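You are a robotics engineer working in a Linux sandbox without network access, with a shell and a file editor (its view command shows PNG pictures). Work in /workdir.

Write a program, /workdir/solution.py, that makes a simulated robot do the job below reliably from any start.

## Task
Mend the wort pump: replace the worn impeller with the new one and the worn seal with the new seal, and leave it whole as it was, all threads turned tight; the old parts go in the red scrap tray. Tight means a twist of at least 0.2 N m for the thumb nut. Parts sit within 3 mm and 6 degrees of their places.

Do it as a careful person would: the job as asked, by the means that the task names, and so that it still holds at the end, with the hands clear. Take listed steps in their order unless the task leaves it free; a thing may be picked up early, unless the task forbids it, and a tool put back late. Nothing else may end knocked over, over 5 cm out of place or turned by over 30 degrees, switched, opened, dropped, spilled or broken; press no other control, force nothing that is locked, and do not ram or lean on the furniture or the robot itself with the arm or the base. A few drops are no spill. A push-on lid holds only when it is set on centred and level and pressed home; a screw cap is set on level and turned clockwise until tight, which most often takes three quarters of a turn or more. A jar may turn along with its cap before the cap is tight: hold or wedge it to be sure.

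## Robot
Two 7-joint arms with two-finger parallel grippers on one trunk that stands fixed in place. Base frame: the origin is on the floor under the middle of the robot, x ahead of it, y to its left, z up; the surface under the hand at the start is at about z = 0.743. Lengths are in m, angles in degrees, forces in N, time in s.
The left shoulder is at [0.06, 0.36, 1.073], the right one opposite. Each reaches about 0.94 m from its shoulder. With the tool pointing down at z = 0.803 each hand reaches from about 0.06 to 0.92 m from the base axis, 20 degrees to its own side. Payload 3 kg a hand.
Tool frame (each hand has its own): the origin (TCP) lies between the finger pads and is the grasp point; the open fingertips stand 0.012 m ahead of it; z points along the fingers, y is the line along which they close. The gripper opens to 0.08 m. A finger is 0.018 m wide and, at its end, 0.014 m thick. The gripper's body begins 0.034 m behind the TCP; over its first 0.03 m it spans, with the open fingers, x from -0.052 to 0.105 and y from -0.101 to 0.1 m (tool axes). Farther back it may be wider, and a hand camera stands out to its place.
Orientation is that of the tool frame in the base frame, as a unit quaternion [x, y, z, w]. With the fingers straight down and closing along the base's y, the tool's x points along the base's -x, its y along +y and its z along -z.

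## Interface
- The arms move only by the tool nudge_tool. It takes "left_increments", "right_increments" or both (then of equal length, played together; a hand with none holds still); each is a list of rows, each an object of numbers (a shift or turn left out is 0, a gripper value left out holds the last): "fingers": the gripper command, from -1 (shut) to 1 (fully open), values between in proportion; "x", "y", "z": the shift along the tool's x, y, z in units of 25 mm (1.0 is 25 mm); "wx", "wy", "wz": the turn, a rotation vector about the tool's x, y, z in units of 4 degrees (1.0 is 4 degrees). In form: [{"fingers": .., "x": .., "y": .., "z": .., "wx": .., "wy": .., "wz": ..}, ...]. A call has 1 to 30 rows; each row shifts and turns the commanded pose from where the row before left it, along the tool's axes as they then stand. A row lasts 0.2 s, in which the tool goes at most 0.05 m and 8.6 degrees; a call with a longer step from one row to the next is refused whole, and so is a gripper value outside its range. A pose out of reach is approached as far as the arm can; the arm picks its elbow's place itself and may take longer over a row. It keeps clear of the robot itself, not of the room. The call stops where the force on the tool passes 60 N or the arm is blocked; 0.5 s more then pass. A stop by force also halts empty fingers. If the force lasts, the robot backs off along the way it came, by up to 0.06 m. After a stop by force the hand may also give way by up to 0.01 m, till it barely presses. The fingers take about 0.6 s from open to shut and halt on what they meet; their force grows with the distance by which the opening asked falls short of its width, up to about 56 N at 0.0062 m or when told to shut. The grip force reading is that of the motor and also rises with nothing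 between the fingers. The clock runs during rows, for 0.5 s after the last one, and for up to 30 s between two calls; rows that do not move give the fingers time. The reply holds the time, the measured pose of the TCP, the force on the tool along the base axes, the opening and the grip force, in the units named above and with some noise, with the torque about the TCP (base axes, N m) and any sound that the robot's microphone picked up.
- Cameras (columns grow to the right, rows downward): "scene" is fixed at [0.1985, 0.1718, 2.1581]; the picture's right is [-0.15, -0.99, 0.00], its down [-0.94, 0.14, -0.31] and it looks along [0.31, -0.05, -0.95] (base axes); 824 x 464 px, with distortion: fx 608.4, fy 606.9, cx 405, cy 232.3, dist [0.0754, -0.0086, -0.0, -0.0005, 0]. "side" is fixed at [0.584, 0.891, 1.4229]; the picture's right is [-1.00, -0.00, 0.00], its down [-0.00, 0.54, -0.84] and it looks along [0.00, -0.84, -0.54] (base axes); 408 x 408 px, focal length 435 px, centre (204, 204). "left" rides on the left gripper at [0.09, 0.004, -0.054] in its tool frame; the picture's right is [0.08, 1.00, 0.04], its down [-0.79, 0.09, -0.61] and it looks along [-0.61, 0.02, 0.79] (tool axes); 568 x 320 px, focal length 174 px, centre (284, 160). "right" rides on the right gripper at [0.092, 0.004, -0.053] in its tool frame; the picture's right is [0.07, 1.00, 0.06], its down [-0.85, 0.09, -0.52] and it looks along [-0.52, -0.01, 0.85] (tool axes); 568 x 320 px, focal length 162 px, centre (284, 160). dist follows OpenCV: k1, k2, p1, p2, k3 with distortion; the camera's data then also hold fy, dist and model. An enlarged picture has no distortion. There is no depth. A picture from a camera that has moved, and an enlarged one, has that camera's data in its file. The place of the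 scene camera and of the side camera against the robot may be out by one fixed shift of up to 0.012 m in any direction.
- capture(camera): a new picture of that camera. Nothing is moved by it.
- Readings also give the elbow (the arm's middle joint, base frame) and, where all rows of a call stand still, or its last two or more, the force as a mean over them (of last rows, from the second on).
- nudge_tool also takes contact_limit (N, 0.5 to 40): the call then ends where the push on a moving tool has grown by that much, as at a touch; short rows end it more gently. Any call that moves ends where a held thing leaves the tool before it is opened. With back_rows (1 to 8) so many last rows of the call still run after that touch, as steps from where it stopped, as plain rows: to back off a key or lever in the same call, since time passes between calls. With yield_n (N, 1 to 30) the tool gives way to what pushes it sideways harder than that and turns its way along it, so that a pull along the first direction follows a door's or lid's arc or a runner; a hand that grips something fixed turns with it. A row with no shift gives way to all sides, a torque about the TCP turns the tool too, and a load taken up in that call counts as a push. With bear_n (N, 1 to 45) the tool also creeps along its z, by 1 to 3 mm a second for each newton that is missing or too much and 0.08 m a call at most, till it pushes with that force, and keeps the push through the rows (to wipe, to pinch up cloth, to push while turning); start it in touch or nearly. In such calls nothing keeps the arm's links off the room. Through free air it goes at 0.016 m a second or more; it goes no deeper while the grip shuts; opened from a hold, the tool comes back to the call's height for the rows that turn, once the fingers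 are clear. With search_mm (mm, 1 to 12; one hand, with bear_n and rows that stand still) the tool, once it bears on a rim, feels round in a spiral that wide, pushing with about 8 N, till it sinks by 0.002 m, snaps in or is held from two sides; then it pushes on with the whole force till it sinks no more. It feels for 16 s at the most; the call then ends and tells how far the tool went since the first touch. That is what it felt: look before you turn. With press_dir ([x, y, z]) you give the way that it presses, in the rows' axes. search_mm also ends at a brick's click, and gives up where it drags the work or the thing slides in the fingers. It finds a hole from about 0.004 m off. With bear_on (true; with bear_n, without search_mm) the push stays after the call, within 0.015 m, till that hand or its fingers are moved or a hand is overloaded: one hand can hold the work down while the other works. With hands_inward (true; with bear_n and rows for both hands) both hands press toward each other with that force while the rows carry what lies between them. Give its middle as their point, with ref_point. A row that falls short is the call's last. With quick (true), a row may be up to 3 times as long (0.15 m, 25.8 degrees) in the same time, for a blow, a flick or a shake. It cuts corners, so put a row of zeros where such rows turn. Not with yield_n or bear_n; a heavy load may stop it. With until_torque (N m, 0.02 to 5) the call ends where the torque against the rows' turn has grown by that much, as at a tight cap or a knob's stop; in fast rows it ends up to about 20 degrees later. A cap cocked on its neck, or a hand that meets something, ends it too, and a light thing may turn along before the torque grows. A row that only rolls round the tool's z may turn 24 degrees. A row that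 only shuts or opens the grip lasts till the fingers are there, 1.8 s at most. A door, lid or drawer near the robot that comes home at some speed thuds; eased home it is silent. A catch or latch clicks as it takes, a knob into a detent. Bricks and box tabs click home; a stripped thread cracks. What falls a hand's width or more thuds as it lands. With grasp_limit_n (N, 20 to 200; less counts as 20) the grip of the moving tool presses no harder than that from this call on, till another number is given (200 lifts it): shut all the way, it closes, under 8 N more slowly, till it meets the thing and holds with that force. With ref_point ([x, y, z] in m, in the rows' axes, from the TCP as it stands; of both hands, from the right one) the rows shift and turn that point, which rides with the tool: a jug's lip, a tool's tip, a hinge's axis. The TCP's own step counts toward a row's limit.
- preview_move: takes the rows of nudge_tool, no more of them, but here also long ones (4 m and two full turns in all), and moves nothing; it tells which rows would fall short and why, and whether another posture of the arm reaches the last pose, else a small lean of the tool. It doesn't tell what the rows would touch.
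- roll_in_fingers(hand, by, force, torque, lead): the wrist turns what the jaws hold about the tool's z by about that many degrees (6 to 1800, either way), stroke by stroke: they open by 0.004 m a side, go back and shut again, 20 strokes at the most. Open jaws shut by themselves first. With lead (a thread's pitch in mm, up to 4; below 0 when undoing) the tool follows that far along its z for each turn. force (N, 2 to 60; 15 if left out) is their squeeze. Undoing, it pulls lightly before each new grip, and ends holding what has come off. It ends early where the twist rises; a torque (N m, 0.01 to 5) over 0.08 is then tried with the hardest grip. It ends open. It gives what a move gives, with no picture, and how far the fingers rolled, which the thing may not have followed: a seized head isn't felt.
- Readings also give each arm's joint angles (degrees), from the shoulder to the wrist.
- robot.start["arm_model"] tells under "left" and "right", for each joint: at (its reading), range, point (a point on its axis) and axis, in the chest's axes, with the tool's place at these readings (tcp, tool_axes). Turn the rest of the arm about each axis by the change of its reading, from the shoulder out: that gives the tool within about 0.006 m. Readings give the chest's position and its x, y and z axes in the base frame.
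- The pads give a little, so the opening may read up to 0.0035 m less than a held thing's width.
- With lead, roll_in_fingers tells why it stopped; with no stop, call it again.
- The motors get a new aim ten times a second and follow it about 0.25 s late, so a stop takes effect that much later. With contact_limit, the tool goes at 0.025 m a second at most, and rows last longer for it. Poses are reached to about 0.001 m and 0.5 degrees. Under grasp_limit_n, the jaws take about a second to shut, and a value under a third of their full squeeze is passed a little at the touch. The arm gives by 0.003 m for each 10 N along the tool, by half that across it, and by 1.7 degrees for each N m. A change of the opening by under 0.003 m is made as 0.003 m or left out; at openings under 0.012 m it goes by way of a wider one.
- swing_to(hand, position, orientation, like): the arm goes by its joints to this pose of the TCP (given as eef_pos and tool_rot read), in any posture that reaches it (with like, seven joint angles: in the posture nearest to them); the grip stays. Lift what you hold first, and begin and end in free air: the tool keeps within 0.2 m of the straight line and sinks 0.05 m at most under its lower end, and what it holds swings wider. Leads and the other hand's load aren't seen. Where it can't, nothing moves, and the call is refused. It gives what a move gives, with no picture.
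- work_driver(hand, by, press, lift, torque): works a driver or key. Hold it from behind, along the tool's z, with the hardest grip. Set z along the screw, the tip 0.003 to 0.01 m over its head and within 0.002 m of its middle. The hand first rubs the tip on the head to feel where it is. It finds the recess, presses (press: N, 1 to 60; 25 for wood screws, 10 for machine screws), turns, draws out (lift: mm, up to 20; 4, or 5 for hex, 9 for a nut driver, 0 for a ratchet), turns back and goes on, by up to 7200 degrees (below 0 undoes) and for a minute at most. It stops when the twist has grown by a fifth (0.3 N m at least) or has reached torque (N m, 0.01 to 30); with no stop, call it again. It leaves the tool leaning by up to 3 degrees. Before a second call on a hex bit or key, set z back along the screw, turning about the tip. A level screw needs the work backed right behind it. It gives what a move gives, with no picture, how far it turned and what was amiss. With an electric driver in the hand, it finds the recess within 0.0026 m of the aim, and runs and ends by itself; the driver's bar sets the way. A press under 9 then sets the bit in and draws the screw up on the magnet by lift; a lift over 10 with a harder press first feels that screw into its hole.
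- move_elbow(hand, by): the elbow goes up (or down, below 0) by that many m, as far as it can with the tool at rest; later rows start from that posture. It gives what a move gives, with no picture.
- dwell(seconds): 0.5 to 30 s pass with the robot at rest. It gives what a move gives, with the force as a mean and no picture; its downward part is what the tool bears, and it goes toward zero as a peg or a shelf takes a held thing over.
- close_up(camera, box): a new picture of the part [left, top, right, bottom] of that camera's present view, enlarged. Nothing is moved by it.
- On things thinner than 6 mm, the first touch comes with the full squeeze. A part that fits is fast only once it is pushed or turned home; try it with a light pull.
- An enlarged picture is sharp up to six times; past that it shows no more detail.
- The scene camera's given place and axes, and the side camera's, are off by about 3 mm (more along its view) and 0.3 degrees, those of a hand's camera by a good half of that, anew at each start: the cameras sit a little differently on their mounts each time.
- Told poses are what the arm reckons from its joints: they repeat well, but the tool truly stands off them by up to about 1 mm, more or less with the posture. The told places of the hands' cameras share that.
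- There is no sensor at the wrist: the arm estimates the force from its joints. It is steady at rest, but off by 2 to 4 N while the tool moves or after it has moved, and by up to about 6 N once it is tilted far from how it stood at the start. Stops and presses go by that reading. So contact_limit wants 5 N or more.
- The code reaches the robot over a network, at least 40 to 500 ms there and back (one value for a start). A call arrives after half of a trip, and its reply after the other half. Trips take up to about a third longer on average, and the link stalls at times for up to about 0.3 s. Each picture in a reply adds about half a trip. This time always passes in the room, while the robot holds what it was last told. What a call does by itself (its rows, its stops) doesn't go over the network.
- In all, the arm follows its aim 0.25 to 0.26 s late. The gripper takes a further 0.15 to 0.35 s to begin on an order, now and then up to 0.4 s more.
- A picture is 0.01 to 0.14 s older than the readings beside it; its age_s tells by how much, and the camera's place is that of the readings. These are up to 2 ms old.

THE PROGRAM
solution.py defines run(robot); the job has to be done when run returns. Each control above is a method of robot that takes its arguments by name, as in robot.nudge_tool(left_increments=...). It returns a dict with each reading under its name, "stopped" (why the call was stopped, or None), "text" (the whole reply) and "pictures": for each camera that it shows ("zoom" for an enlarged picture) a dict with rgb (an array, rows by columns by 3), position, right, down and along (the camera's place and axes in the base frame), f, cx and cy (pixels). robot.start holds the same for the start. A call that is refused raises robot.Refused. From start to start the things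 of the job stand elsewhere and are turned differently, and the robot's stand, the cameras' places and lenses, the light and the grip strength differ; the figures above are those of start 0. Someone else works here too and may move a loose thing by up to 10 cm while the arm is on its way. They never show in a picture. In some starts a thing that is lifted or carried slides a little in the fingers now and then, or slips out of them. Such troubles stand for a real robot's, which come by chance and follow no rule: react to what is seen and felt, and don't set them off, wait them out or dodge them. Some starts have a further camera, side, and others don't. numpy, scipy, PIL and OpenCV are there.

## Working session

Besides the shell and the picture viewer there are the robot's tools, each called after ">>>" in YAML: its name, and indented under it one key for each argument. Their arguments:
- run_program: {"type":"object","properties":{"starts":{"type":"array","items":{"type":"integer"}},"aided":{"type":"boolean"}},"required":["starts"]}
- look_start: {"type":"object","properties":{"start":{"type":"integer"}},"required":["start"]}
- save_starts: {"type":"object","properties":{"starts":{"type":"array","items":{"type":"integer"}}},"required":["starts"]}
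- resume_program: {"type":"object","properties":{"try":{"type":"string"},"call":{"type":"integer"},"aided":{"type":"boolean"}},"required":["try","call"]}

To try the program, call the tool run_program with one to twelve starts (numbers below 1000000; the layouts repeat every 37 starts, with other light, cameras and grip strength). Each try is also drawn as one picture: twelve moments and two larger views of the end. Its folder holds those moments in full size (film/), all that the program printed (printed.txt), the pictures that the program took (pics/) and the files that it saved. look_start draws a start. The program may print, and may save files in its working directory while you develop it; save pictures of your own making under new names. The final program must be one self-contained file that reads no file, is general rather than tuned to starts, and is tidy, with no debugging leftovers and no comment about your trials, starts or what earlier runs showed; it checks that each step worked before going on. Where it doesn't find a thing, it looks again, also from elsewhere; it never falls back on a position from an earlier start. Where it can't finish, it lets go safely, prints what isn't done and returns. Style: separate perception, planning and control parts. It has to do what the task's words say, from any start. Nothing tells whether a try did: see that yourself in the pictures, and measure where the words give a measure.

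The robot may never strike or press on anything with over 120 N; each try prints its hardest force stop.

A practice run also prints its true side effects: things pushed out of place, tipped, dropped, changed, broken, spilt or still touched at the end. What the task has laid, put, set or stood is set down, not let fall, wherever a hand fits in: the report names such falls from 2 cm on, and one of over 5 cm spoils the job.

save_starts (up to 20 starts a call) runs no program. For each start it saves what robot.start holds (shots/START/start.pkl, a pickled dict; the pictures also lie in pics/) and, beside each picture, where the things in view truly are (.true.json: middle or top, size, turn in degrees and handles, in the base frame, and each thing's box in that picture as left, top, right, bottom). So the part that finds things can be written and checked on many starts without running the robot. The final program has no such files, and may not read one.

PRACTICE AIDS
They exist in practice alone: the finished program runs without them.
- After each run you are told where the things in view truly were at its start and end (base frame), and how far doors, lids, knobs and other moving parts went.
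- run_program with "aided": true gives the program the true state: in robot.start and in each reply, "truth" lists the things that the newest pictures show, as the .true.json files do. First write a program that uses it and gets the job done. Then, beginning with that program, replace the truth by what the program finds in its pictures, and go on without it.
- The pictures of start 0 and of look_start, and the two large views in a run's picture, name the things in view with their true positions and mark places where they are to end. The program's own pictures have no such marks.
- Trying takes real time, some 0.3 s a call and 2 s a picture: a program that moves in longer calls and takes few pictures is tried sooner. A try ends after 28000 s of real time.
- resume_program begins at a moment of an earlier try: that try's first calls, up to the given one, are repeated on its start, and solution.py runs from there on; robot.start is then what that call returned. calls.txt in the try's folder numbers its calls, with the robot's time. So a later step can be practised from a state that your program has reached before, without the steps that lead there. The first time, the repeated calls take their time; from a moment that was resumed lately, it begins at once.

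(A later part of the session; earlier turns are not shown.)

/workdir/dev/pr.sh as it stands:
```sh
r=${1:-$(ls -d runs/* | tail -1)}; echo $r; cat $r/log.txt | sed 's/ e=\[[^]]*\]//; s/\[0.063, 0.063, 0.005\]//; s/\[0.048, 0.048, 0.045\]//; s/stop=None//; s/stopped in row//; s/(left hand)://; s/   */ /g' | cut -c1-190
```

View /workdir/view/a.png

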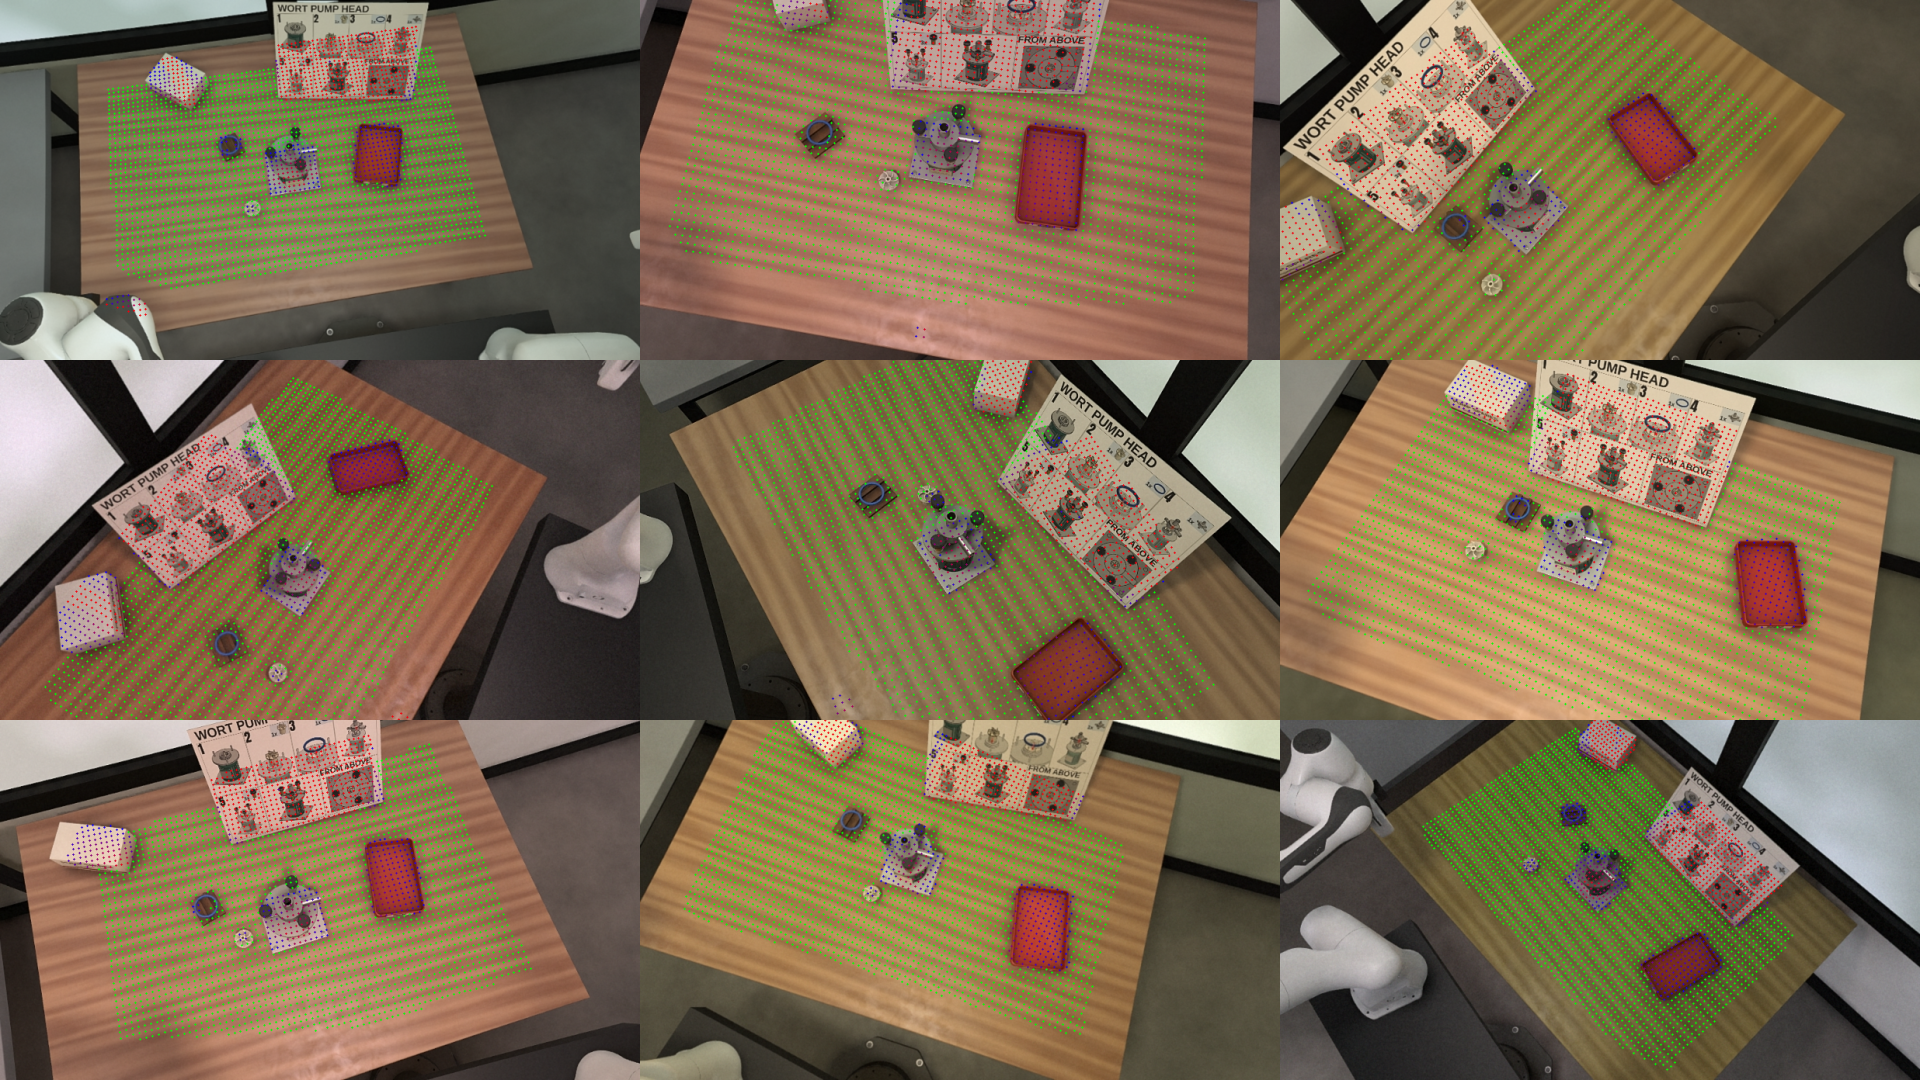

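```bash
cd /workdir && sh dev/pr.sh runs/028_start0 | grep -v "^ \[" | sed 's/t=[0-9.]* //; s/ w=.*g=[0-9.]*//' | cut -c1-130 | head -22; sh dev/pr.sh runs/025_start0 | grep -E "^\[(cover|nut|wall|press|release)" | cut -c1-150;  sh dev/pr.sh runs/024_start0 | grep -E "^\[(imp|wall)" | cut -c1-150
```

```text
runs/028_start0
[turned -165 err=[-1. -0.2 -0.2]] p=[0.6783 0.2222 0.9398] F=[-6.8, -0.5, 0.3] T=[0.09, -0.1, 0.12] 
[turned -165 err=[-1.4 -0.3 -0.7]] p=[0.6783 0.2223 0.9394] F=[-7.0, -1.6, 0.3] T=[0.21, -0.08, 0.12] 
[turned -165 err=[-1. -0.3 -1.4]] p=[0.6788 0.2224 0.9385] F=[-4.6, -0.1, 1.9] T=[-0.11, -0.21, 0.11] 
[turned 225 err=[0. 0. 0.]] p=[0.6793 0.2227 0.9395] F=[4.2, -2.1, -0.4] T=[0.01, 0.17, 0.18] stop= 11 the torque grew by the amou
[cmd 222.5 is -137.7 err=[-0.1 0. 0. ]] p=[0.6792 0.2227 0.9395] F=[3.7, -1.9, -0.6] T=[0.09, 0.16, 0.15] 
[cmd 220.5 is -139.8 err=[0. 0. 0.]] p=[0.6793 0.2227 0.9395] F=[2.0, -1.0, 0.6] T=[0.13, 0.14, 0.04] 
[cmd 218.5 is -141.9 err=[0. 0. 0.]] p=[0.6793 0.2227 0.9395] F=[1.5, -0.7, 0.6] T=[0.23, -0.11, 0.14] 
[cmd 216.5 is -143.6 err=[ 0. -0.1 0. ]] p=[0.6793 0.2226 0.9395] F=[2.4, -1.8, 1.0] T=[0.14, 0.01, 0.18] 
[cmd 214.5 is -145.8 err=[ 0. -0.1 0. ]] p=[0.6793 0.2226 0.9395] F=[2.8, -2.4, -0.3] T=[0.18, -0.11, 0.21] 
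[cmd 212.5 is -147.8 err=[ 0. -0.1 0. ]] p=[0.6793 0.2226 0.9395] F=[1.9, -0.9, -0.5] T=[-0.1, -0.03, 0.28] 
[cmd 210.5 is -149.6 err=[ 0. -0.1 0. ]] p=[0.6793 0.2226 0.9395] F=[3.7, -1.7, 0.4] T=[0.04, 0.12, 0.16] 
[cmd 208.5 is -151.9 err=[ 0. -0.1 0. ]] p=[0.6793 0.2226 0.9395] F=[1.9, 0.9, -0.6] T=[-0.1, 0.0, 0.24] 
[cmd 206.5 is -153.7 err=[ 0. -0.1 0. ]] p=[0.6793 0.2226 0.9395] F=[3.4, 2.0, 0.5] T=[-0.25, 0.22, 0.34] 
[cmd 204.5 is -154.0 err=[ 0. -0.1 0. ]] p=[0.6793 0.2226 0.9395] F=[3.5, -0.9, 0.8] T=[-0.06, 0.16, 1.22] 
[cmd 199.5 is -159.3 err=[0.7 0.2 0. ]] p=[0.68 0.2229 0.9395] F=[2.9, -0.5, 0.2] T=[-0.12, -0.25, 0.99] 
[cmd 194.5 is -163.6 err=[0.4 0.1 0. ]] p=[0.6797 0.2228 0.9395] F=[1.9, -0.1, -0.8] T=[-0.06, -0.09, 1.45] 
[cmd 189.5 is -167.6 err=[0.7 0.1 0. ]] p=[0.68 0.2228 0.9395] F=[3.3, -0.7, 0.0] T=[-0.17, 0.14, 1.74] 
[cmd 184.5 is -173.3 err=[ 0.3 -0.2 0. ]] p=[0.6796 0.2225 0.9395] F=[2.8, -2.6, -0.2] T=[-0.04, 0.12, 1.49] 
[cmd 179.5 is -178.5 err=[-0.4 -0.3 0. ]] p=[0.6789 0.2224 0.9395] F=[3.0, -0.9, -0.6] T=[-0.08, 0.02, 1.16] 
[cmd 174.5 is 176.0 err=[-0.1 -0.4 0. ]] p=[0.6792 0.2223 0.9395] F=[1.7, -2.2, 0.1] T=[-0.01, -0.13, 1.24] 
[wall err=[-0.3 0.8 -0.4]] t=484.9 p=[0.7914 0.3849 0.7718] F=[-0.8, 2.4, 1.4] T=[-0.36, 0.16, 0.24] w=0.0046 g=56.0 
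[release err=[-0.6 -0.1 0. ]] t=493.2 p=[0.6792 0.1974 0.9205] F=[-0.4, 1.4, 1.5] T=[-0.04, -0.04, 0.03] w=0.0042 g=56.2 
[press err=[-0. 0.3 12. ]] t=503.2 p=[0.6799 0.1696 0.907 ] F=[-7.8, 2.6, 22.6] T=[-0.26, 0.15, 0.11] w=0.0562 g=0.4 
[cover err=[ 0.1 0.2 -0.2]] t=515.1 p=[0.5817 0.5601 0.7968] F=[-1.7, 0.7, -0.4] T=[-0.1, -0.18, 0.25] w=0.0243 g=55.5 
[nut err=[0.3 0.5 0.3]] t=548.2 p=[0.4704 0.2606 0.7827] F=[-1.6, 0.7, 0.4] T=[0.05, -0.12, 0.17] w=0.027 g=33.2 
[wall err=[-0.1 0.2 0.8]] t=414.3 p=[0.6974 0.1832 0.9074] F=[0.1, 1.0, 1.5] T=[-0.04, -0.03, 0.1] w=0.0049 g=56.5 
[imp err=[-0. -0.3 0.9]] t=437.7 p=[0.571 0.3038 0.7877] F=[0.2, 1.6, 1.0] T=[-0.1, 0.06, 0.12] w=0.0467 g=56.4 
```

```bash
cd /workdir && ls && ls src dev && wc -l src/*.py && cat src/1_head.py src/2a_view.py
```

```text
__pycache__
dev
pics
runs
shots
solution.py
src
start0
view
dev:
base.py
base2.py
c1.py
devhead.py
dims.py
e1.py
e10.py
e11.py
e12.py
e13.py
e14.py
e15.py
e16.py
e17.py
e18.py
e19.py
e2.py
e20.py
e3.py
e4.py
e5.py
e6.py
e7.py
e8.py
e9.py
mont.py
off.py
pr.sh
reach.py
summ.py
t1.py
t2.py
t3.py
t4.py
t5.py
t6.py
t7.py
t8.py
t9.py
t_col.py
tile.py

src:
1_head.py
2a_view.py
2b_parts.py
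3_plan.py
4_control.py
  134 src/1_head.py
  190 src/2a_view.py
  249 src/2b_parts.py
  218 src/3_plan.py
  174 src/4_control.py
  965 total
"""Mend the wort pump: new impeller and seal in, worn ones in the scrap tray, cover back on and nuts tight.

After the model of the work come four parts: perception (pictures to places), planning (places to hand poses),
control (hand poses to robot calls) and the job, which strings them together and checks each step.
Lengths are in m and angles in degrees, in the robot's base frame.
"""
from collections import namedtuple
from functools import cached_property
from itertools import permutations

import cv2
import numpy as np
from scipy import ndimage
from scipy.optimize import least_squares
from scipy.spatial.transform import Rotation

# ======================================================================================================
# Model
# ======================================================================================================

# The pump at scale 1; the scale is measured. *_Z are heights over the table.
FLANGE_R, FLANGE_Z, PLATE_R = 0.063, 0.1295, 0.09
SEAT_Z, SPIGOT_R, SPIGOT_Z, PIN_Z = 0.1343, 0.0247, 0.143, 0.156
STUD_CIRCLE, STUD_ANGLES, STUD_Z = 0.05145, np.array([180, 65, -65]), 0.160
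IMPELLER_Z, COVER_Z, INLET_R, BORE_R = 0.157, 0.2058, 0.0115, 0.0083
NUT_SEATED_Z, NUT_ENTERED_Z, PITCH = 0.189, 0.195, 0.001

# Each kind of part at scale 1: its size, how wide it is between the fingers and how far below its top it is taken.
Kind = namedtuple('Kind', 'radius height grip_width grip_depth')
NUT = Kind(0.0136, 0.0412, 0.0272, 0.002)
COVER = Kind(0.073, 0.0665, 0.021, 0.0152)
IMPELLER = Kind(0.0226, 0.0433, 0.044, 0.0015)
SEAL = Kind(0.030, 0.005, 0.005, -0.0078)

# The surroundings, which do not scale.
ROUGH_TABLE_Z = 0.743
WORK_MIDDLE, WORK_REACH = (0.68, 0.0), (0.48, 0.85)       # the part of the room ahead that is looked at
REST_H, TRAY_FLOOR, TRAY_H = 0.016, 0.004, 0.033

FINGERTIP = 0.012      # how far the fingertips stand ahead of the TCP
SIDES = ('left', 'right')
UP = np.array([0.0, 0.0, 1.0])

# A hand pose: the TCP, the turn about the vertical and the lean about the fingers' closing line.
Pose = namedtuple('Pose', 'pos yaw lean')
# The scrap tray: the middle of its floor, the heading of its long side and its size.
Tray = namedtuple('Tray', 'middle yaw length width')


class Trouble(Exception):
    """A step did not work."""


class Pump:
    """The fixed body of the pump: the foot of its axis, its scale and the heading of the cover's outlet."""

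    def __init__(self, foot, scale, outlet):
        self.foot, self.scale, self.outlet = foot, scale, outlet

    def axis(self, height):
        return self.foot + height * self.scale * UP

    def studs(self, height):
        return self.axis(height) + STUD_CIRCLE * self.scale * heading(self.outlet + STUD_ANGLES)


class Part:
    """A loose part as last known: the middle of its top, its own upward axis and its turn about that."""

    def __init__(self, name, kind, scale, top, yaw=0.0):
        self.name, self.kind, self.scale = name, kind, scale
        self.radius, self.height, self.grip_width, self.grip_depth = (scale * size for size in kind)
        self.top, self.axis, self.yaw = top, UP, yaw

    @property
    def foot(self):
        return self.top - self.height * self.axis

    @property
    def tilt(self):
        return float(np.degrees(np.arccos(np.clip(self.axis[2], -1, 1))))


def heading(angle):
    """Level unit vectors at these angles from the x axis."""
    angle = np.radians(angle)
    return np.stack([np.cos(angle), np.sin(angle), np.zeros_like(angle)], axis=-1)


def bearing(vector):
    return float(np.degrees(np.arctan2(vector[1], vector[0])))


def wrap(angle, period=360):
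    return (angle + period / 2) % period - period / 2


def unit(vectors):
    return vectors / np.linalg.norm(vectors, axis=-1, keepdims=True)


def at(point, z):
    """The point at height z over or under this one."""
    return np.array([point[0], point[1], z])


def apart(a, b):
    """Level distance."""
    return np.linalg.norm(np.asarray(a)[..., :2] - np.asarray(b)[..., :2], axis=-1)


def about_z(angle):
    return np.column_stack([heading(float(angle)), heading(angle + 90.0), UP])


def tool_axes(pose):
    return Rotation.from_euler('ZY', [pose.yaw, -pose.lean], degrees=True).as_matrix() @ np.diag([-1.0, 1.0, -1.0])


def shifted(pose, by):
    return pose._replace(pos=pose.pos + by)


def raised(pose, by):
    return shifted(pose, by * UP)


def line(start, end, step, turn):
    """Evenly spaced poses after start, up to end, no more than step and turn apart."""
    count = max(np.linalg.norm(end.pos - start.pos) / step, np.hypot(end.yaw - start.yaw, end.lean - start.lean) / turn)
    shares = np.linspace(0, 1, int(np.ceil(max(count, 1))) + 1)[1:]
    return [Pose(*(a + (b - a) * share for a, b in zip(start, end))) for share in shares]


# ======================================================================================================
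# Perception
# ======================================================================================================

# Weights on log red, green and blue: in these tones the wanted things stand out dark.
GREY, RED, NOT_BLUE = np.array([0.35, 0.45, 0.2]), np.array([0.7, 0.3, 0.0]), np.array([1.0, 0.0, -1.0])
# Brightness and, stressed, the two colour differences: for edges that may show in any of them.
ANY_TONE = np.array([GREY, [1.5, -1.5, 0], [0.6, 0.6, -1.2]]).T


class View:
    """A picture with its camera's geometry. hand is the TCP, tool axes and opening of the hand that took it."""

    def __init__(self, picture, error=0.0, hand=None):
        self.rgb = np.asarray(picture['rgb'], np.float32)
        self.place = np.asarray(picture['position']) + error
        self.axes = np.array([picture['right'], picture['down'], picture['along']])
        self.focal = np.array([picture['f'], picture.get('fy', picture['f'])])
        self.centre = np.array([picture['cx'], picture['cy']]) - 0.5
        self.dist = np.array(picture.get('dist', np.zeros(5)), float)
        self.hand = hand

    def depth(self, points):
        return (points - self.place) @ self.axes[2]

    def pixel_size(self, point):
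        return max(self.depth(point), 0.02) / self.focal[0]

    def pixels(self, points):
        local = (points - self.place) @ self.axes.T
        flat = local[..., :2] / np.maximum(local[..., 2:], 1e-3)
        if self.dist.any():
            k1, k2, p1, p2, k3 = self.dist
            r2 = np.minimum((flat * flat).sum(axis=-1, keepdims=True), 1.5)
            flat = flat * (1 + k1 * r2 + k2 * r2 ** 2 + k3 * r2 ** 3 + 2 * flat @ [[p2], [p1]]) + r2 * [p2, p1]
        return flat * self.focal + self.centre

    def at_height(self, point, z):
        """Where the line of sight through the point has this height."""
        return self.place + (point - self.place) * (z - self.place[2]) / (point[2] - self.place[2])

    @cached_property
    def tones(self):
        """Log colours: their differences do not depend on the light."""
        return np.log(cv2.GaussianBlur(self.rgb, (0, 0), 0.9) + 12)

    @cached_property
    def slopes(self):
        smooth, level = (cv2.GaussianBlur(self.rgb, (0, 0), blur) for blur in (0.9, 4))
        return [np.gradient(smooth, axis=axis) / (level + 20) for axis in (1, 0)]

    @cached_property
    def clear(self):
        """1 where the picture is not covered by the hand's own fingers or palm."""
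        mask = np.ones(self.rgb.shape[:2], np.float32)
        if self.hand:
            pos, axes, opening = self.hand
            blocks = [[(x, y, -0.034) for x in (-0.2, 0.022) for y in (-0.11, 0.11)]]
            for outline in (((0, 0.012), (0.015, 0.012), (0, -0.007), (0.016, -0.007)),
                            ((0.002, -0.007), (0.016, -0.007), (0.012, -0.034), (0.033, -0.034))):
                blocks += [[(x, sign * (opening / 2 + y), z) for x in (-0.01, 0.01) for y, z in outline]
                           for sign in (-1, 1)]
            for block in blocks:
                corners = self.pixels(pos + np.array(block) @ axes.T)
                cv2.fillConvexPoly(mask, cv2.convexHull(np.round(corners).astype(np.int32)), 0)
        return cv2.erode(mask, np.ones((5, 5), np.uint8), borderValue=0)

    def shows(self, points):
        return sample(self.clear, self.pixels(points)) > 0.5


def sample(image, pixels):
    """The image's values at these pixel coordinates."""
    grid = np.atleast_2d(pixels).astype(np.float32)
    values = cv2.remap(image, grid.reshape(-1, *grid.shape[-2:]), None, cv2.INTER_LINEAR, borderMode=cv2.BORDER_REPLICATE)
    return values.reshape(pixels.shape[:-1] + image.shape[2:])


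def level_grid(middle, reach, step):
    """Points on a level square, or with two reaches an oblong, round the middle."""
    x, y = (np.arange(-half, half + step / 2, step) for half in np.broadcast_to(reach, 2))
    return middle + np.stack(np.broadcast_arrays(x[:, None], y, 0.0), axis=-1)


# ---- Edges. Each has a point, a direction along the edge and one toward its lighter side (zero if not known).

def arc(radius, z, lighter=0, start=0, span=360, middle=0.0):
    """A level arc; lighter is 1 if the outside is the lighter, -1 if the inside is."""
    count = int(max(np.radians(span) * radius / 0.0015, span / 15, 1))
    angles = start + span * (np.arange(count) + 0.5) / count
    return np.stack([middle + radius * heading(angles) + z * UP, heading(angles + 90), lighter * heading(angles)], axis=1)


def straight(a, b, lighter=(0, 0, 0), step=0.0015):
    a, b = np.array(a, float), np.array(b, float)
    count = int(max(np.linalg.norm(b - a) / step, 1))
    points = a + (b - a) * ((np.arange(count) + 0.5) / count)[:, None]
    return np.stack(np.broadcast_arrays(points, unit(b - a), np.array(lighter, float)), axis=1)


def cylinder(radius, top, bottom, eye, lighter=0):
    """The outline of an upright cylinder as seen from the eye."""
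    toward, half = bearing(eye), np.degrees(np.arccos(min(radius / np.hypot(*eye[:2]), 0.99)))
    near, far = (toward - half, 2 * half), (toward + half, 360 - 2 * half)
    sides = [straight(radius * out + top * UP, radius * out + bottom * UP, lighter * out)
             for out in heading(toward + np.array([-half, half]))]
    return np.vstack([arc(radius, top, lighter, *(far if eye[2] > top else near)),
                      arc(radius, bottom, lighter, *(near if eye[2] > bottom else far))] + sides)


def unhidden(edges, eye, radius, heights):
    """The edges that are not behind level discs of this radius at these heights."""
    for z in heights:
        share = (z - edges[:, 0, 2]) / (eye[2] - edges[:, 0, 2])
        crossing = edges[:, 0] + share[:, None] * (eye - edges[:, 0])
        edges = edges[(share < 1e-6) | (share > 1) | (apart(crossing, (0, 0)) > radius + 0.001)]
    return edges


def carried(edges, pos, axes):
    """Edges given in a frame, in the base frame."""
    return edges @ axes.T + np.array([pos, np.zeros(3), np.zeros(3)])


def contrast(view, outline, tone, pos, axes, shifts):
    """How well an outline, roughly placed, shows at each of these shifts; 1 at best."""
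    edges = carried(outline((view.place - pos) @ axes), pos, axes)
    edges = edges[::max(len(edges) // max(40, 20000 // len(shifts)), 1)]
    across = unit(np.cross(edges[:, 1], edges[:, 0] - view.place)) * max(0.0011, view.pixel_size(pos))
    side = np.sign((across * edges[:, 2]).sum(axis=1))
    one, other = (view.pixels(edges[:, 0] + sign * across + shifts[:, None]) for sign in (1, -1))
    step = sample(view.tones, one) - sample(view.tones, other)
    step = np.where(side, side * (step @ tone), np.linalg.norm(step @ ANY_TONE, axis=-1) - 0.1)
    return (np.tanh(step / 0.2) * sample(view.clear, one)).mean(axis=1)


def match_edges(view, edges, tone, reach):
    """The best edge in the picture within reach (pixels) of each: its pixel, normal, weight and distance."""
    pixel = view.pixels(edges[:, 0])
    along, lighter = (view.pixels(edges[:, 0] + 1e-4 * edges[:, i]) - pixel for i in (1, 2))
    normal = unit(along[:, ::-1] * [1, -1] + 1e-12)
    side = np.sign((lighter * normal).sum(axis=1))[:, None]
    offsets = np.arange(-reach - 0.5, reach + 0.6, 0.25)
    probes = pixel[:, None] + offsets[:, None] * normal[:, None]
    slope = sum(sample(view.slopes[i], probes) * normal[:, i, None, None] for i in (0, 1))
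    strength = np.where(side, side * (slope @ tone), np.linalg.norm(slope @ ANY_TONE, axis=-1))
    peaks = (strength[:, 1:-1] >= strength[:, 2:]) & (strength[:, 1:-1] > strength[:, :-2])
    merit = peaks * strength[:, 1:-1] * (1 - 0.5 * (offsets[1:-1] / reach) ** 2)
    distance = offsets[1:-1][merit.argmax(axis=1)]
    weight = np.clip((merit.max(axis=1) - 0.008) / 0.025, 0, 1) * view.shows(edges[:, 0])
    return pixel + distance[:, None] * normal, normal, weight, np.abs(distance)


def fit_frame(views, outline, tone, pos, axes, spread, reach):
    """Move a frame so that its edges lie on those in the pictures.

    outline(eye) gives the edges seen from that place, both in the frame. spread is how far the frame may be off:
    three shifts and three turns in the base frame. Returns the frame and the share of its edges that was found.
    """
    spread = np.concatenate([spread[:3], np.radians(spread[3:])])
    change = np.zeros(6)

    def frame(change):
        return pos + change[:3] * spread[:3], Rotation.from_rotvec(change[3:] * spread[3:]).as_matrix() @ axes

    def matches(reach):
        here, turned = frame(change)
        for view in views:
            edges = outline((view.place - here) @ turned)
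            reach_px = max(reach / view.pixel_size(here), 2)
            yield (view, edges[:, 0], reach_px) + match_edges(view, carried(edges, here, turned), tone, reach_px)

    def misfit(change, found):
        here, turned = frame(change)
        errors = [0.3 * change]
        for view, points, reach_px, pixel, normal, weight, _ in found:
            off = ((view.pixels(here + points @ turned.T) - pixel) * normal).sum(axis=1) / (0.3 * reach_px)
            errors.append(np.sign(off) * np.sqrt(weight * np.log1p(off * off)))
        return np.concatenate(errors)

    for step_reach in np.geomspace(reach, 0.0006, 5):
        change = least_squares(misfit, change, args=(list(matches(step_reach)),), method='lm', xtol=1e-4).x
    here, turned = frame(change)
    found = seen = 0
    for view, points, _, _, _, weight, distance in matches(0.002):
        found += (weight * (distance < max(0.0005 / view.pixel_size(here), 0.8))).sum()
        seen += max(view.shows(here + points @ turned.T).sum(), 0.5 * len(points))
    return here, turned, found / seen
```

```bash
cd /workdir && cat src/2b_parts.py
```

```text
# ---- Outlines of the parts at scale 1, from the middle of their tops: the round edges and those that show the yaw.

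def knob_edges(eye):
    return cylinder(0.0138, -0.002, -0.013, eye, 1)


def nut_edges(eye):
    return [knob_edges(eye), unhidden(cylinder(0.0071, -0.013, -0.040, eye), eye, 0.0138, (-0.002, -0.013))], []


def cover_edges(eye):
    hole = STUD_CIRCLE * heading(0.0)
    lug = np.vstack([arc(0.0032, -0.058, middle=hole), arc(0.0092, -0.058, 0, -120, 240, hole)]
                    + [straight((0.031, y, -0.058), (0.045, y, -0.058)) for y in (-0.008, 0.008)])
    flank = 0.008 * unit(np.cross(heading(0.0), eye + 0.0465 * UP))
    limbs = np.vstack([carried(lug, np.zeros(3), about_z(angle)) for angle in STUD_ANGLES]
                      + [straight(side + (0.032, 0, -0.0465), side + (0.07, 0, -0.0465)) for side in (flank, -flank)])
    body, limbs = (unhidden(edges, eye, INLET_R, np.linspace(0, -0.035, 8))
                   for edges in (arc(0.0302, -0.0357), unhidden(limbs, eye, 0.03, np.linspace(-0.0357, -0.06, 6))))
    return [arc(BORE_R, 0, 1), body[::2]], [limbs]


def impeller_edges(eye):
    spine = np.array([(0.0065, 0, 0), (0.0115, 0.0006, 0), (0.0165, 0.0036, 0), (0.0202, 0.0092, 0)]) @ about_z(23)
    vane = np.vstack([straight(a + 0.0011 * out, b + 0.0011 * out, -out) for a, b in zip(spine, spine[1:])
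                      for out in heading(bearing(b - a) + np.array([-90, 90]))])
    shank = unhidden(cylinder(0.0161, -0.0115, -0.0402, eye), eye, 0.0226, (-0.01, -0.0115))
    return ([arc(0.0032, 0.003, 1), arc(0.0065, 0.003, -1), cylinder(0.0226, -0.01, -0.0115, eye)[::2], shank[::2]],
            [carried(vane, np.zeros(3), about_z(angle)) for angle in range(0, 360, 60)])


def seal_edges(eye):
    return [cylinder(0.030, -0.0007, -0.0043, eye, 1), arc(0.0252, -0.0007, -1, bearing(eye) - 85, 170),
            arc(0.0252, -0.0043, -1, bearing(eye) + 95, 170)], []


def finger_edges(opening):
    """Where the black pads meet the light fingers, in the tool frame."""
    seams = [((0.0111, 0.008, -0.004), (0.0106, 0.0081, 0.009)), ((0.0079, 0.0067, -0.0071), (-0.0061, 0.0067, -0.0071))]
    return np.vstack([straight(*[(x, 0.0003 + sign * (opening / 2 + y), z) for x, y, z in seam], (0, sign, 0), 0.0007)
                      for seam in seams for sign in (-1, 1)])


EDGES = {NUT: nut_edges, COVER: cover_edges, IMPELLER: impeller_edges, SEAL: seal_edges}
YAWS = {NUT: [0], COVER: np.arange(0, 360, 2), IMPELLER: np.arange(0, 60, 4), SEAL: [0]}
FIXED = 1e-3        # a spread in degrees that holds a turn still

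Sighting = namedtuple('Sighting', 'top axes support')


def scaled(outline, scale):
    return lambda eye: outline(eye / scale) * np.array([[scale], [1], [1]])


def outline_of(part, round_only=False):
    def outline(eye):
        round_edges, others = EDGES[part.kind](eye)
        return np.vstack(round_edges + ([] if round_only else others))
    return scaled(outline, part.scale)


def tone_of(part):
    return NOT_BLUE if part.name == 'new seal' else RED


def box_of_shifts(reaches, step):
    ticks = [step * np.arange(-round(reach / step), round(reach / step) + 1) for reach in reaches]
    return np.stack(np.meshgrid(*ticks), axis=-1).reshape(-1, 3)


def distinct_best(scores, points, count, spacing):
    """The indices of the highest scores whose points lie apart."""
    chosen = []
    for index in np.argsort(scores)[::-1]:
        if np.all(np.linalg.norm(points[chosen] - points[index], axis=1) >= spacing):
            chosen.append(index)
        if len(chosen) == count:
            break
    return chosen


def find_part(view, part, stances, shifts, spread, tries=3, any_yaw=True):
    """The best sighting of the part from among these stances (top, axes), each tried at these shifts; or None."""
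    rough, whole, tone = outline_of(part, any_yaw), outline_of(part), tone_of(part)
    guesses = []
    for top, axes in stances:
        scores = contrast(view, rough, tone, top, axes, shifts)
        guesses += [(scores[i], top + shifts[i], axes) for i in distinct_best(scores, shifts, 2, 0.005)]
    sightings = []
    keys = np.array([[*top, *0.03 * axes[:, 2]] for _, top, axes in guesses])
    for _, top, axes in (guesses[i] for i in distinct_best([guess[0] for guess in guesses], keys, tries, 0.005)):
        if any_yaw:
            nudges = box_of_shifts((0.001, 0.001, 0), 0.001)
            axes = max((axes @ about_z(yaw) for yaw in YAWS[part.kind]),
                       key=lambda turned: contrast(view, whole, tone, top, turned, nudges).max())
        sightings.append(Sighting(*fit_frame([view], whole, tone, top, axes, spread, 0.002)))
    return max(sightings, key=lambda sighting: sighting.support, default=None)


def find_upright(view, part, top, reach):
    """The best sighting of the part standing with its top at this height, within reach of this point."""
    tile = min(reach, max(0.03, view.depth(top) / 20))
    middles = top + box_of_shifts((reach - tile / 2, reach - tile / 2, 0), 2 * tile)
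    stances = [(middle, np.eye(3)) for middle in middles if view.shows(middle + box_of_shifts((tile, tile, 0), tile)).any()]
    spread = np.array([0.003, 0.003, 0.0005, FIXED, FIXED, 3])
    return find_part(view, part, stances, box_of_shifts((tile, tile, 0), 0.0015), spread)


def camera_error(view):
    """How far a hand's camera truly sits from its told place, in tool axes, judged by the open fingers; or None."""
    pos, axes, opening = view.hand
    view.hand = None
    shifts = box_of_shifts((0.007,) * 3, 0.001)
    shift = shifts[contrast(view, lambda eye: finger_edges(opening), GREY, pos, axes, shifts).argmax()]
    seen, _, support = fit_frame([view], lambda eye: finger_edges(opening), GREY, pos + shift, axes,
                                 np.array([0.005] * 3 + [FIXED] * 3), 0.0015)
    return (pos - seen) @ axes if support > 0.75 else None


# ---- The pump, the tray and the table.

def pump_from(knobs):
    """The pump whose studs lie nearest to these three knobs, the knobs in the studs' order, and the misfit."""
    studs = (STUD_CIRCLE * heading(STUD_ANGLES)) @ [1, 1j, 0]
    fits = []
    for order in permutations(knobs):
        places = np.array(order) @ [1, 1j, 0]
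        turn, middle = np.polyfit(studs, places, 1)
        foot = np.array([middle.real, middle.imag, np.mean(order, axis=0)[2] - NUT_SEATED_Z * abs(turn)])
        fits.append((Pump(foot, abs(turn), np.angle(turn, deg=True)), order, np.abs(middle + turn * studs - places).max()))
    return min(fits, key=lambda fit: fit[2])


def head_outline(pump):
    """The knobs and the inlet of the closed pump, from the top of the inlet."""
    def outline(eye):
        knobs = STUD_CIRCLE * heading(STUD_ANGLES) + (NUT_SEATED_Z - COVER_Z) * UP
        return np.vstack([arc(BORE_R, 0, 1)] + [carried(knob_edges(eye - knob), knob, np.eye(3)) for knob in knobs])
    return scaled(outline, pump.scale)


def pump_candidates(view):
    """Pumps that three dark knobs round a dark bore suggest, the likeliest first."""
    step = 0.002
    grid = level_grid(at(WORK_MIDDLE, ROUGH_TABLE_Z + NUT_SEATED_Z - 0.007), WORK_REACH, step)
    slope = np.array(np.gradient(sample(view.tones @ RED, view.pixels(grid)))) * view.shows(grid)
    slope /= np.hypot(*slope) + 0.04

    def roundness(radius):
        return sum(np.roll(way[0] * slope[0] + way[1] * slope[1], -np.round(radius / step * way[:2]).astype(int), (0, 1))
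                   for way in heading(np.arange(0, 360, 15))) / 24

    knob, bore, places = roundness(NUT.radius), roundness(BORE_R).ravel(), grid.reshape(-1, 3)
    scales, outlets = (values.ravel() for values in np.meshgrid(np.arange(0.86, 1.15, 0.02), np.arange(-180, 180, 1.5)))
    studs = STUD_CIRCLE * scales[:, None, None] * heading(outlets[:, None] + STUD_ANGLES)
    found = []
    for index in distinct_best(bore, places, 60, 0.01):
        inlet = view.at_height(places[index], ROUGH_TABLE_Z + COVER_Z)
        scores = sample(knob, (inlet + studs - grid[0, 0])[..., 1::-1] / step)
        scores = scores.sum(axis=1) + scores.min(axis=1) + bore[index]
        best = scores.argmax()
        found.append((scores[best], Pump(inlet - COVER_Z * scales[best] * UP, scales[best], outlets[best])))
    return [pump for _, pump in sorted(found, key=lambda entry: -entry[0])[:3]]


def measure_pump(views, pump, reach, depth):
    """The pump and the tops of its nuts, from a guess that may be off by reach, and by depth in height; or None."""
    def fit(outline, guess, reach):
        shifts = box_of_shifts((reach, reach, min(reach, depth)), 0.002)
        scores = sum(contrast(view, outline, RED, guess, np.eye(3), shifts) for view in views)
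        spread = np.array([0.003, 0.003, max(depth, 1e-5), FIXED, FIXED, FIXED])
        return Sighting(*fit_frame(views, outline, RED, guess + shifts[scores.argmax()], np.eye(3), spread, 0.002))

    knobs = pump.studs(NUT_SEATED_Z)
    for step_reach in (reach, 0.004):
        seen = [fit(scaled(knob_edges, pump.scale), knob, step_reach) for knob in knobs]
        pump, knobs, misfit = pump_from([sighting.top for sighting in seen])
    inlet = fit(outline_of(Part('cover', COVER, pump.scale, None), True), pump.axis(COVER_Z), 0.002)
    if misfit > 0.0015 or np.mean([sighting.support for sighting in seen + [inlet]]) < 0.45:
        return None
    return Pump(at(pump.foot, inlet.top[2] - COVER_Z * pump.scale), pump.scale, pump.outlet), list(knobs)


def fixed_camera_error(view, rough, pump):
    """How far the camera that saw the rough pump in this view sits from its told place."""
    seen, _, _ = fit_frame([view], head_outline(pump), RED, rough.axis(COVER_Z), about_z(pump.outlet),
                           np.array([0.005, 0.005, 0.005, FIXED, FIXED, 1]), 0.003)
    return pump.axis(COVER_Z) - seen


def hues(view, pump):
    """The picture's two colour differences, red to green and green to blue, less those of the table round the pump."""
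    tones = cv2.GaussianBlur(view.tones, (0, 0), 0.7)
    hue = tones[..., :2] - tones[..., 1:]
    around = level_grid(pump.foot - [0.1, 0, 0], (0.18, 0.45), 0.01)
    return hue - np.median(sample(hue, view.pixels(around))[view.shows(around)], axis=0)


def find_tray(view, pump, known=None):
    """The red tray, or None. If it is known from before, a part of it is enough."""
    step = 0.003
    grid = level_grid(at(WORK_MIDDLE, pump.foot[2]), WORK_REACH, step)
    redness = hues(view, pump)[..., 0]
    shown = view.shows(grid) & view.shows(grid + TRAY_H * UP)
    redness = shown * np.minimum(*(sample(redness, view.pixels(grid + z * UP)) for z in (0.003, TRAY_H)))
    level = ndimage.minimum_filter(redness, 12).max()
    blobs, count = ndimage.label(ndimage.binary_opening(redness > max(0.55 * level, 0.15), np.ones((3, 3))))
    if not count:
        return None
    red = blobs == np.bincount(blobs[blobs > 0]).argmax()
    if known:
        votes, best = np.where(red, 1, -0.3 * shown).astype(np.float32), []
        patch = level_grid(np.zeros(3), 0.129, step)
        for yaw in known.yaw + np.arange(-90, 90, 3):
            inside = np.all(np.abs(patch @ about_z(yaw))[..., :2] < [known.length / 2, known.width / 2], axis=-1)
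            scores = cv2.filter2D(votes, -1, inside / inside.sum(), borderType=cv2.BORDER_CONSTANT)
            scores -= 0.3 * apart(grid, known.middle) + 0.001 * abs(yaw - known.yaw)
            best.append((scores.max(), yaw, grid.reshape(-1, 3)[scores.argmax()]))
        score, yaw, middle = max(best, key=lambda entry: entry[0])
        return known._replace(middle=middle + TRAY_FLOOR * UP, yaw=yaw) if score > 0.45 else None
    middle, sides, yaw = cv2.minAreaRect(grid[red][:, :2].astype(np.float32))
    if not (0.08 < min(sides) and max(sides) < 0.25 and red.sum() * step ** 2 > 0.8 * sides[0] * sides[1]):
        return None
    return Tray(at(middle, pump.foot[2] + TRAY_FLOOR), yaw + 90 * (sides[1] > sides[0]), max(sides), min(sides))


def map_table(views, pump):
    """Places well inside the table's edges, and posts for whatever stands on it.

    Space is empty where any camera sees the table's wood through it.
    """
    step, heights = 0.015, np.arange(0, 0.3, 0.015)
    grid = level_grid(at(WORK_MIDDLE, pump.foot[2]), WORK_REACH, step)
    space = grid[:, :, None] + heights[:, None] * UP
    empty = np.zeros(space.shape[:3], bool)
    for view in views:
        hue = hues(view, pump)
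        wood = (np.abs(hue[..., 0]) < 0.11) & (hue.sum(axis=-1) > -0.15) & (view.tones[..., 0] > np.log(50))
        empty |= view.shows(space) & (sample(ndimage.uniform_filter(wood.astype(np.float32), 4), view.pixels(space)) > 0.9)
    patches, _ = ndimage.label(ndimage.binary_opening(empty[:, :, 0]))
    bare = patches == np.bincount(patches[patches > 0]).argmax()
    table = cv2.fillConvexPoly(np.zeros(bare.shape, np.uint8), cv2.convexHull(np.argwhere(bare.T).astype(np.int32)), 1)
    inside = ndimage.distance_transform_edt(np.pad(table, 1))[1:-1, 1:-1] * step
    tops = np.where(empty.any(axis=2), heights[empty.argmax(axis=2)], heights[-1])
    standing = ndimage.binary_opening((tops > 0) & (inside > 0.02), np.ones((2, 2)))
    posts = np.column_stack([grid[standing] + tops[standing, None] * UP, np.full(standing.sum(), 0.6 * step)])
    return grid[bare & (inside > 0.11)], posts
```

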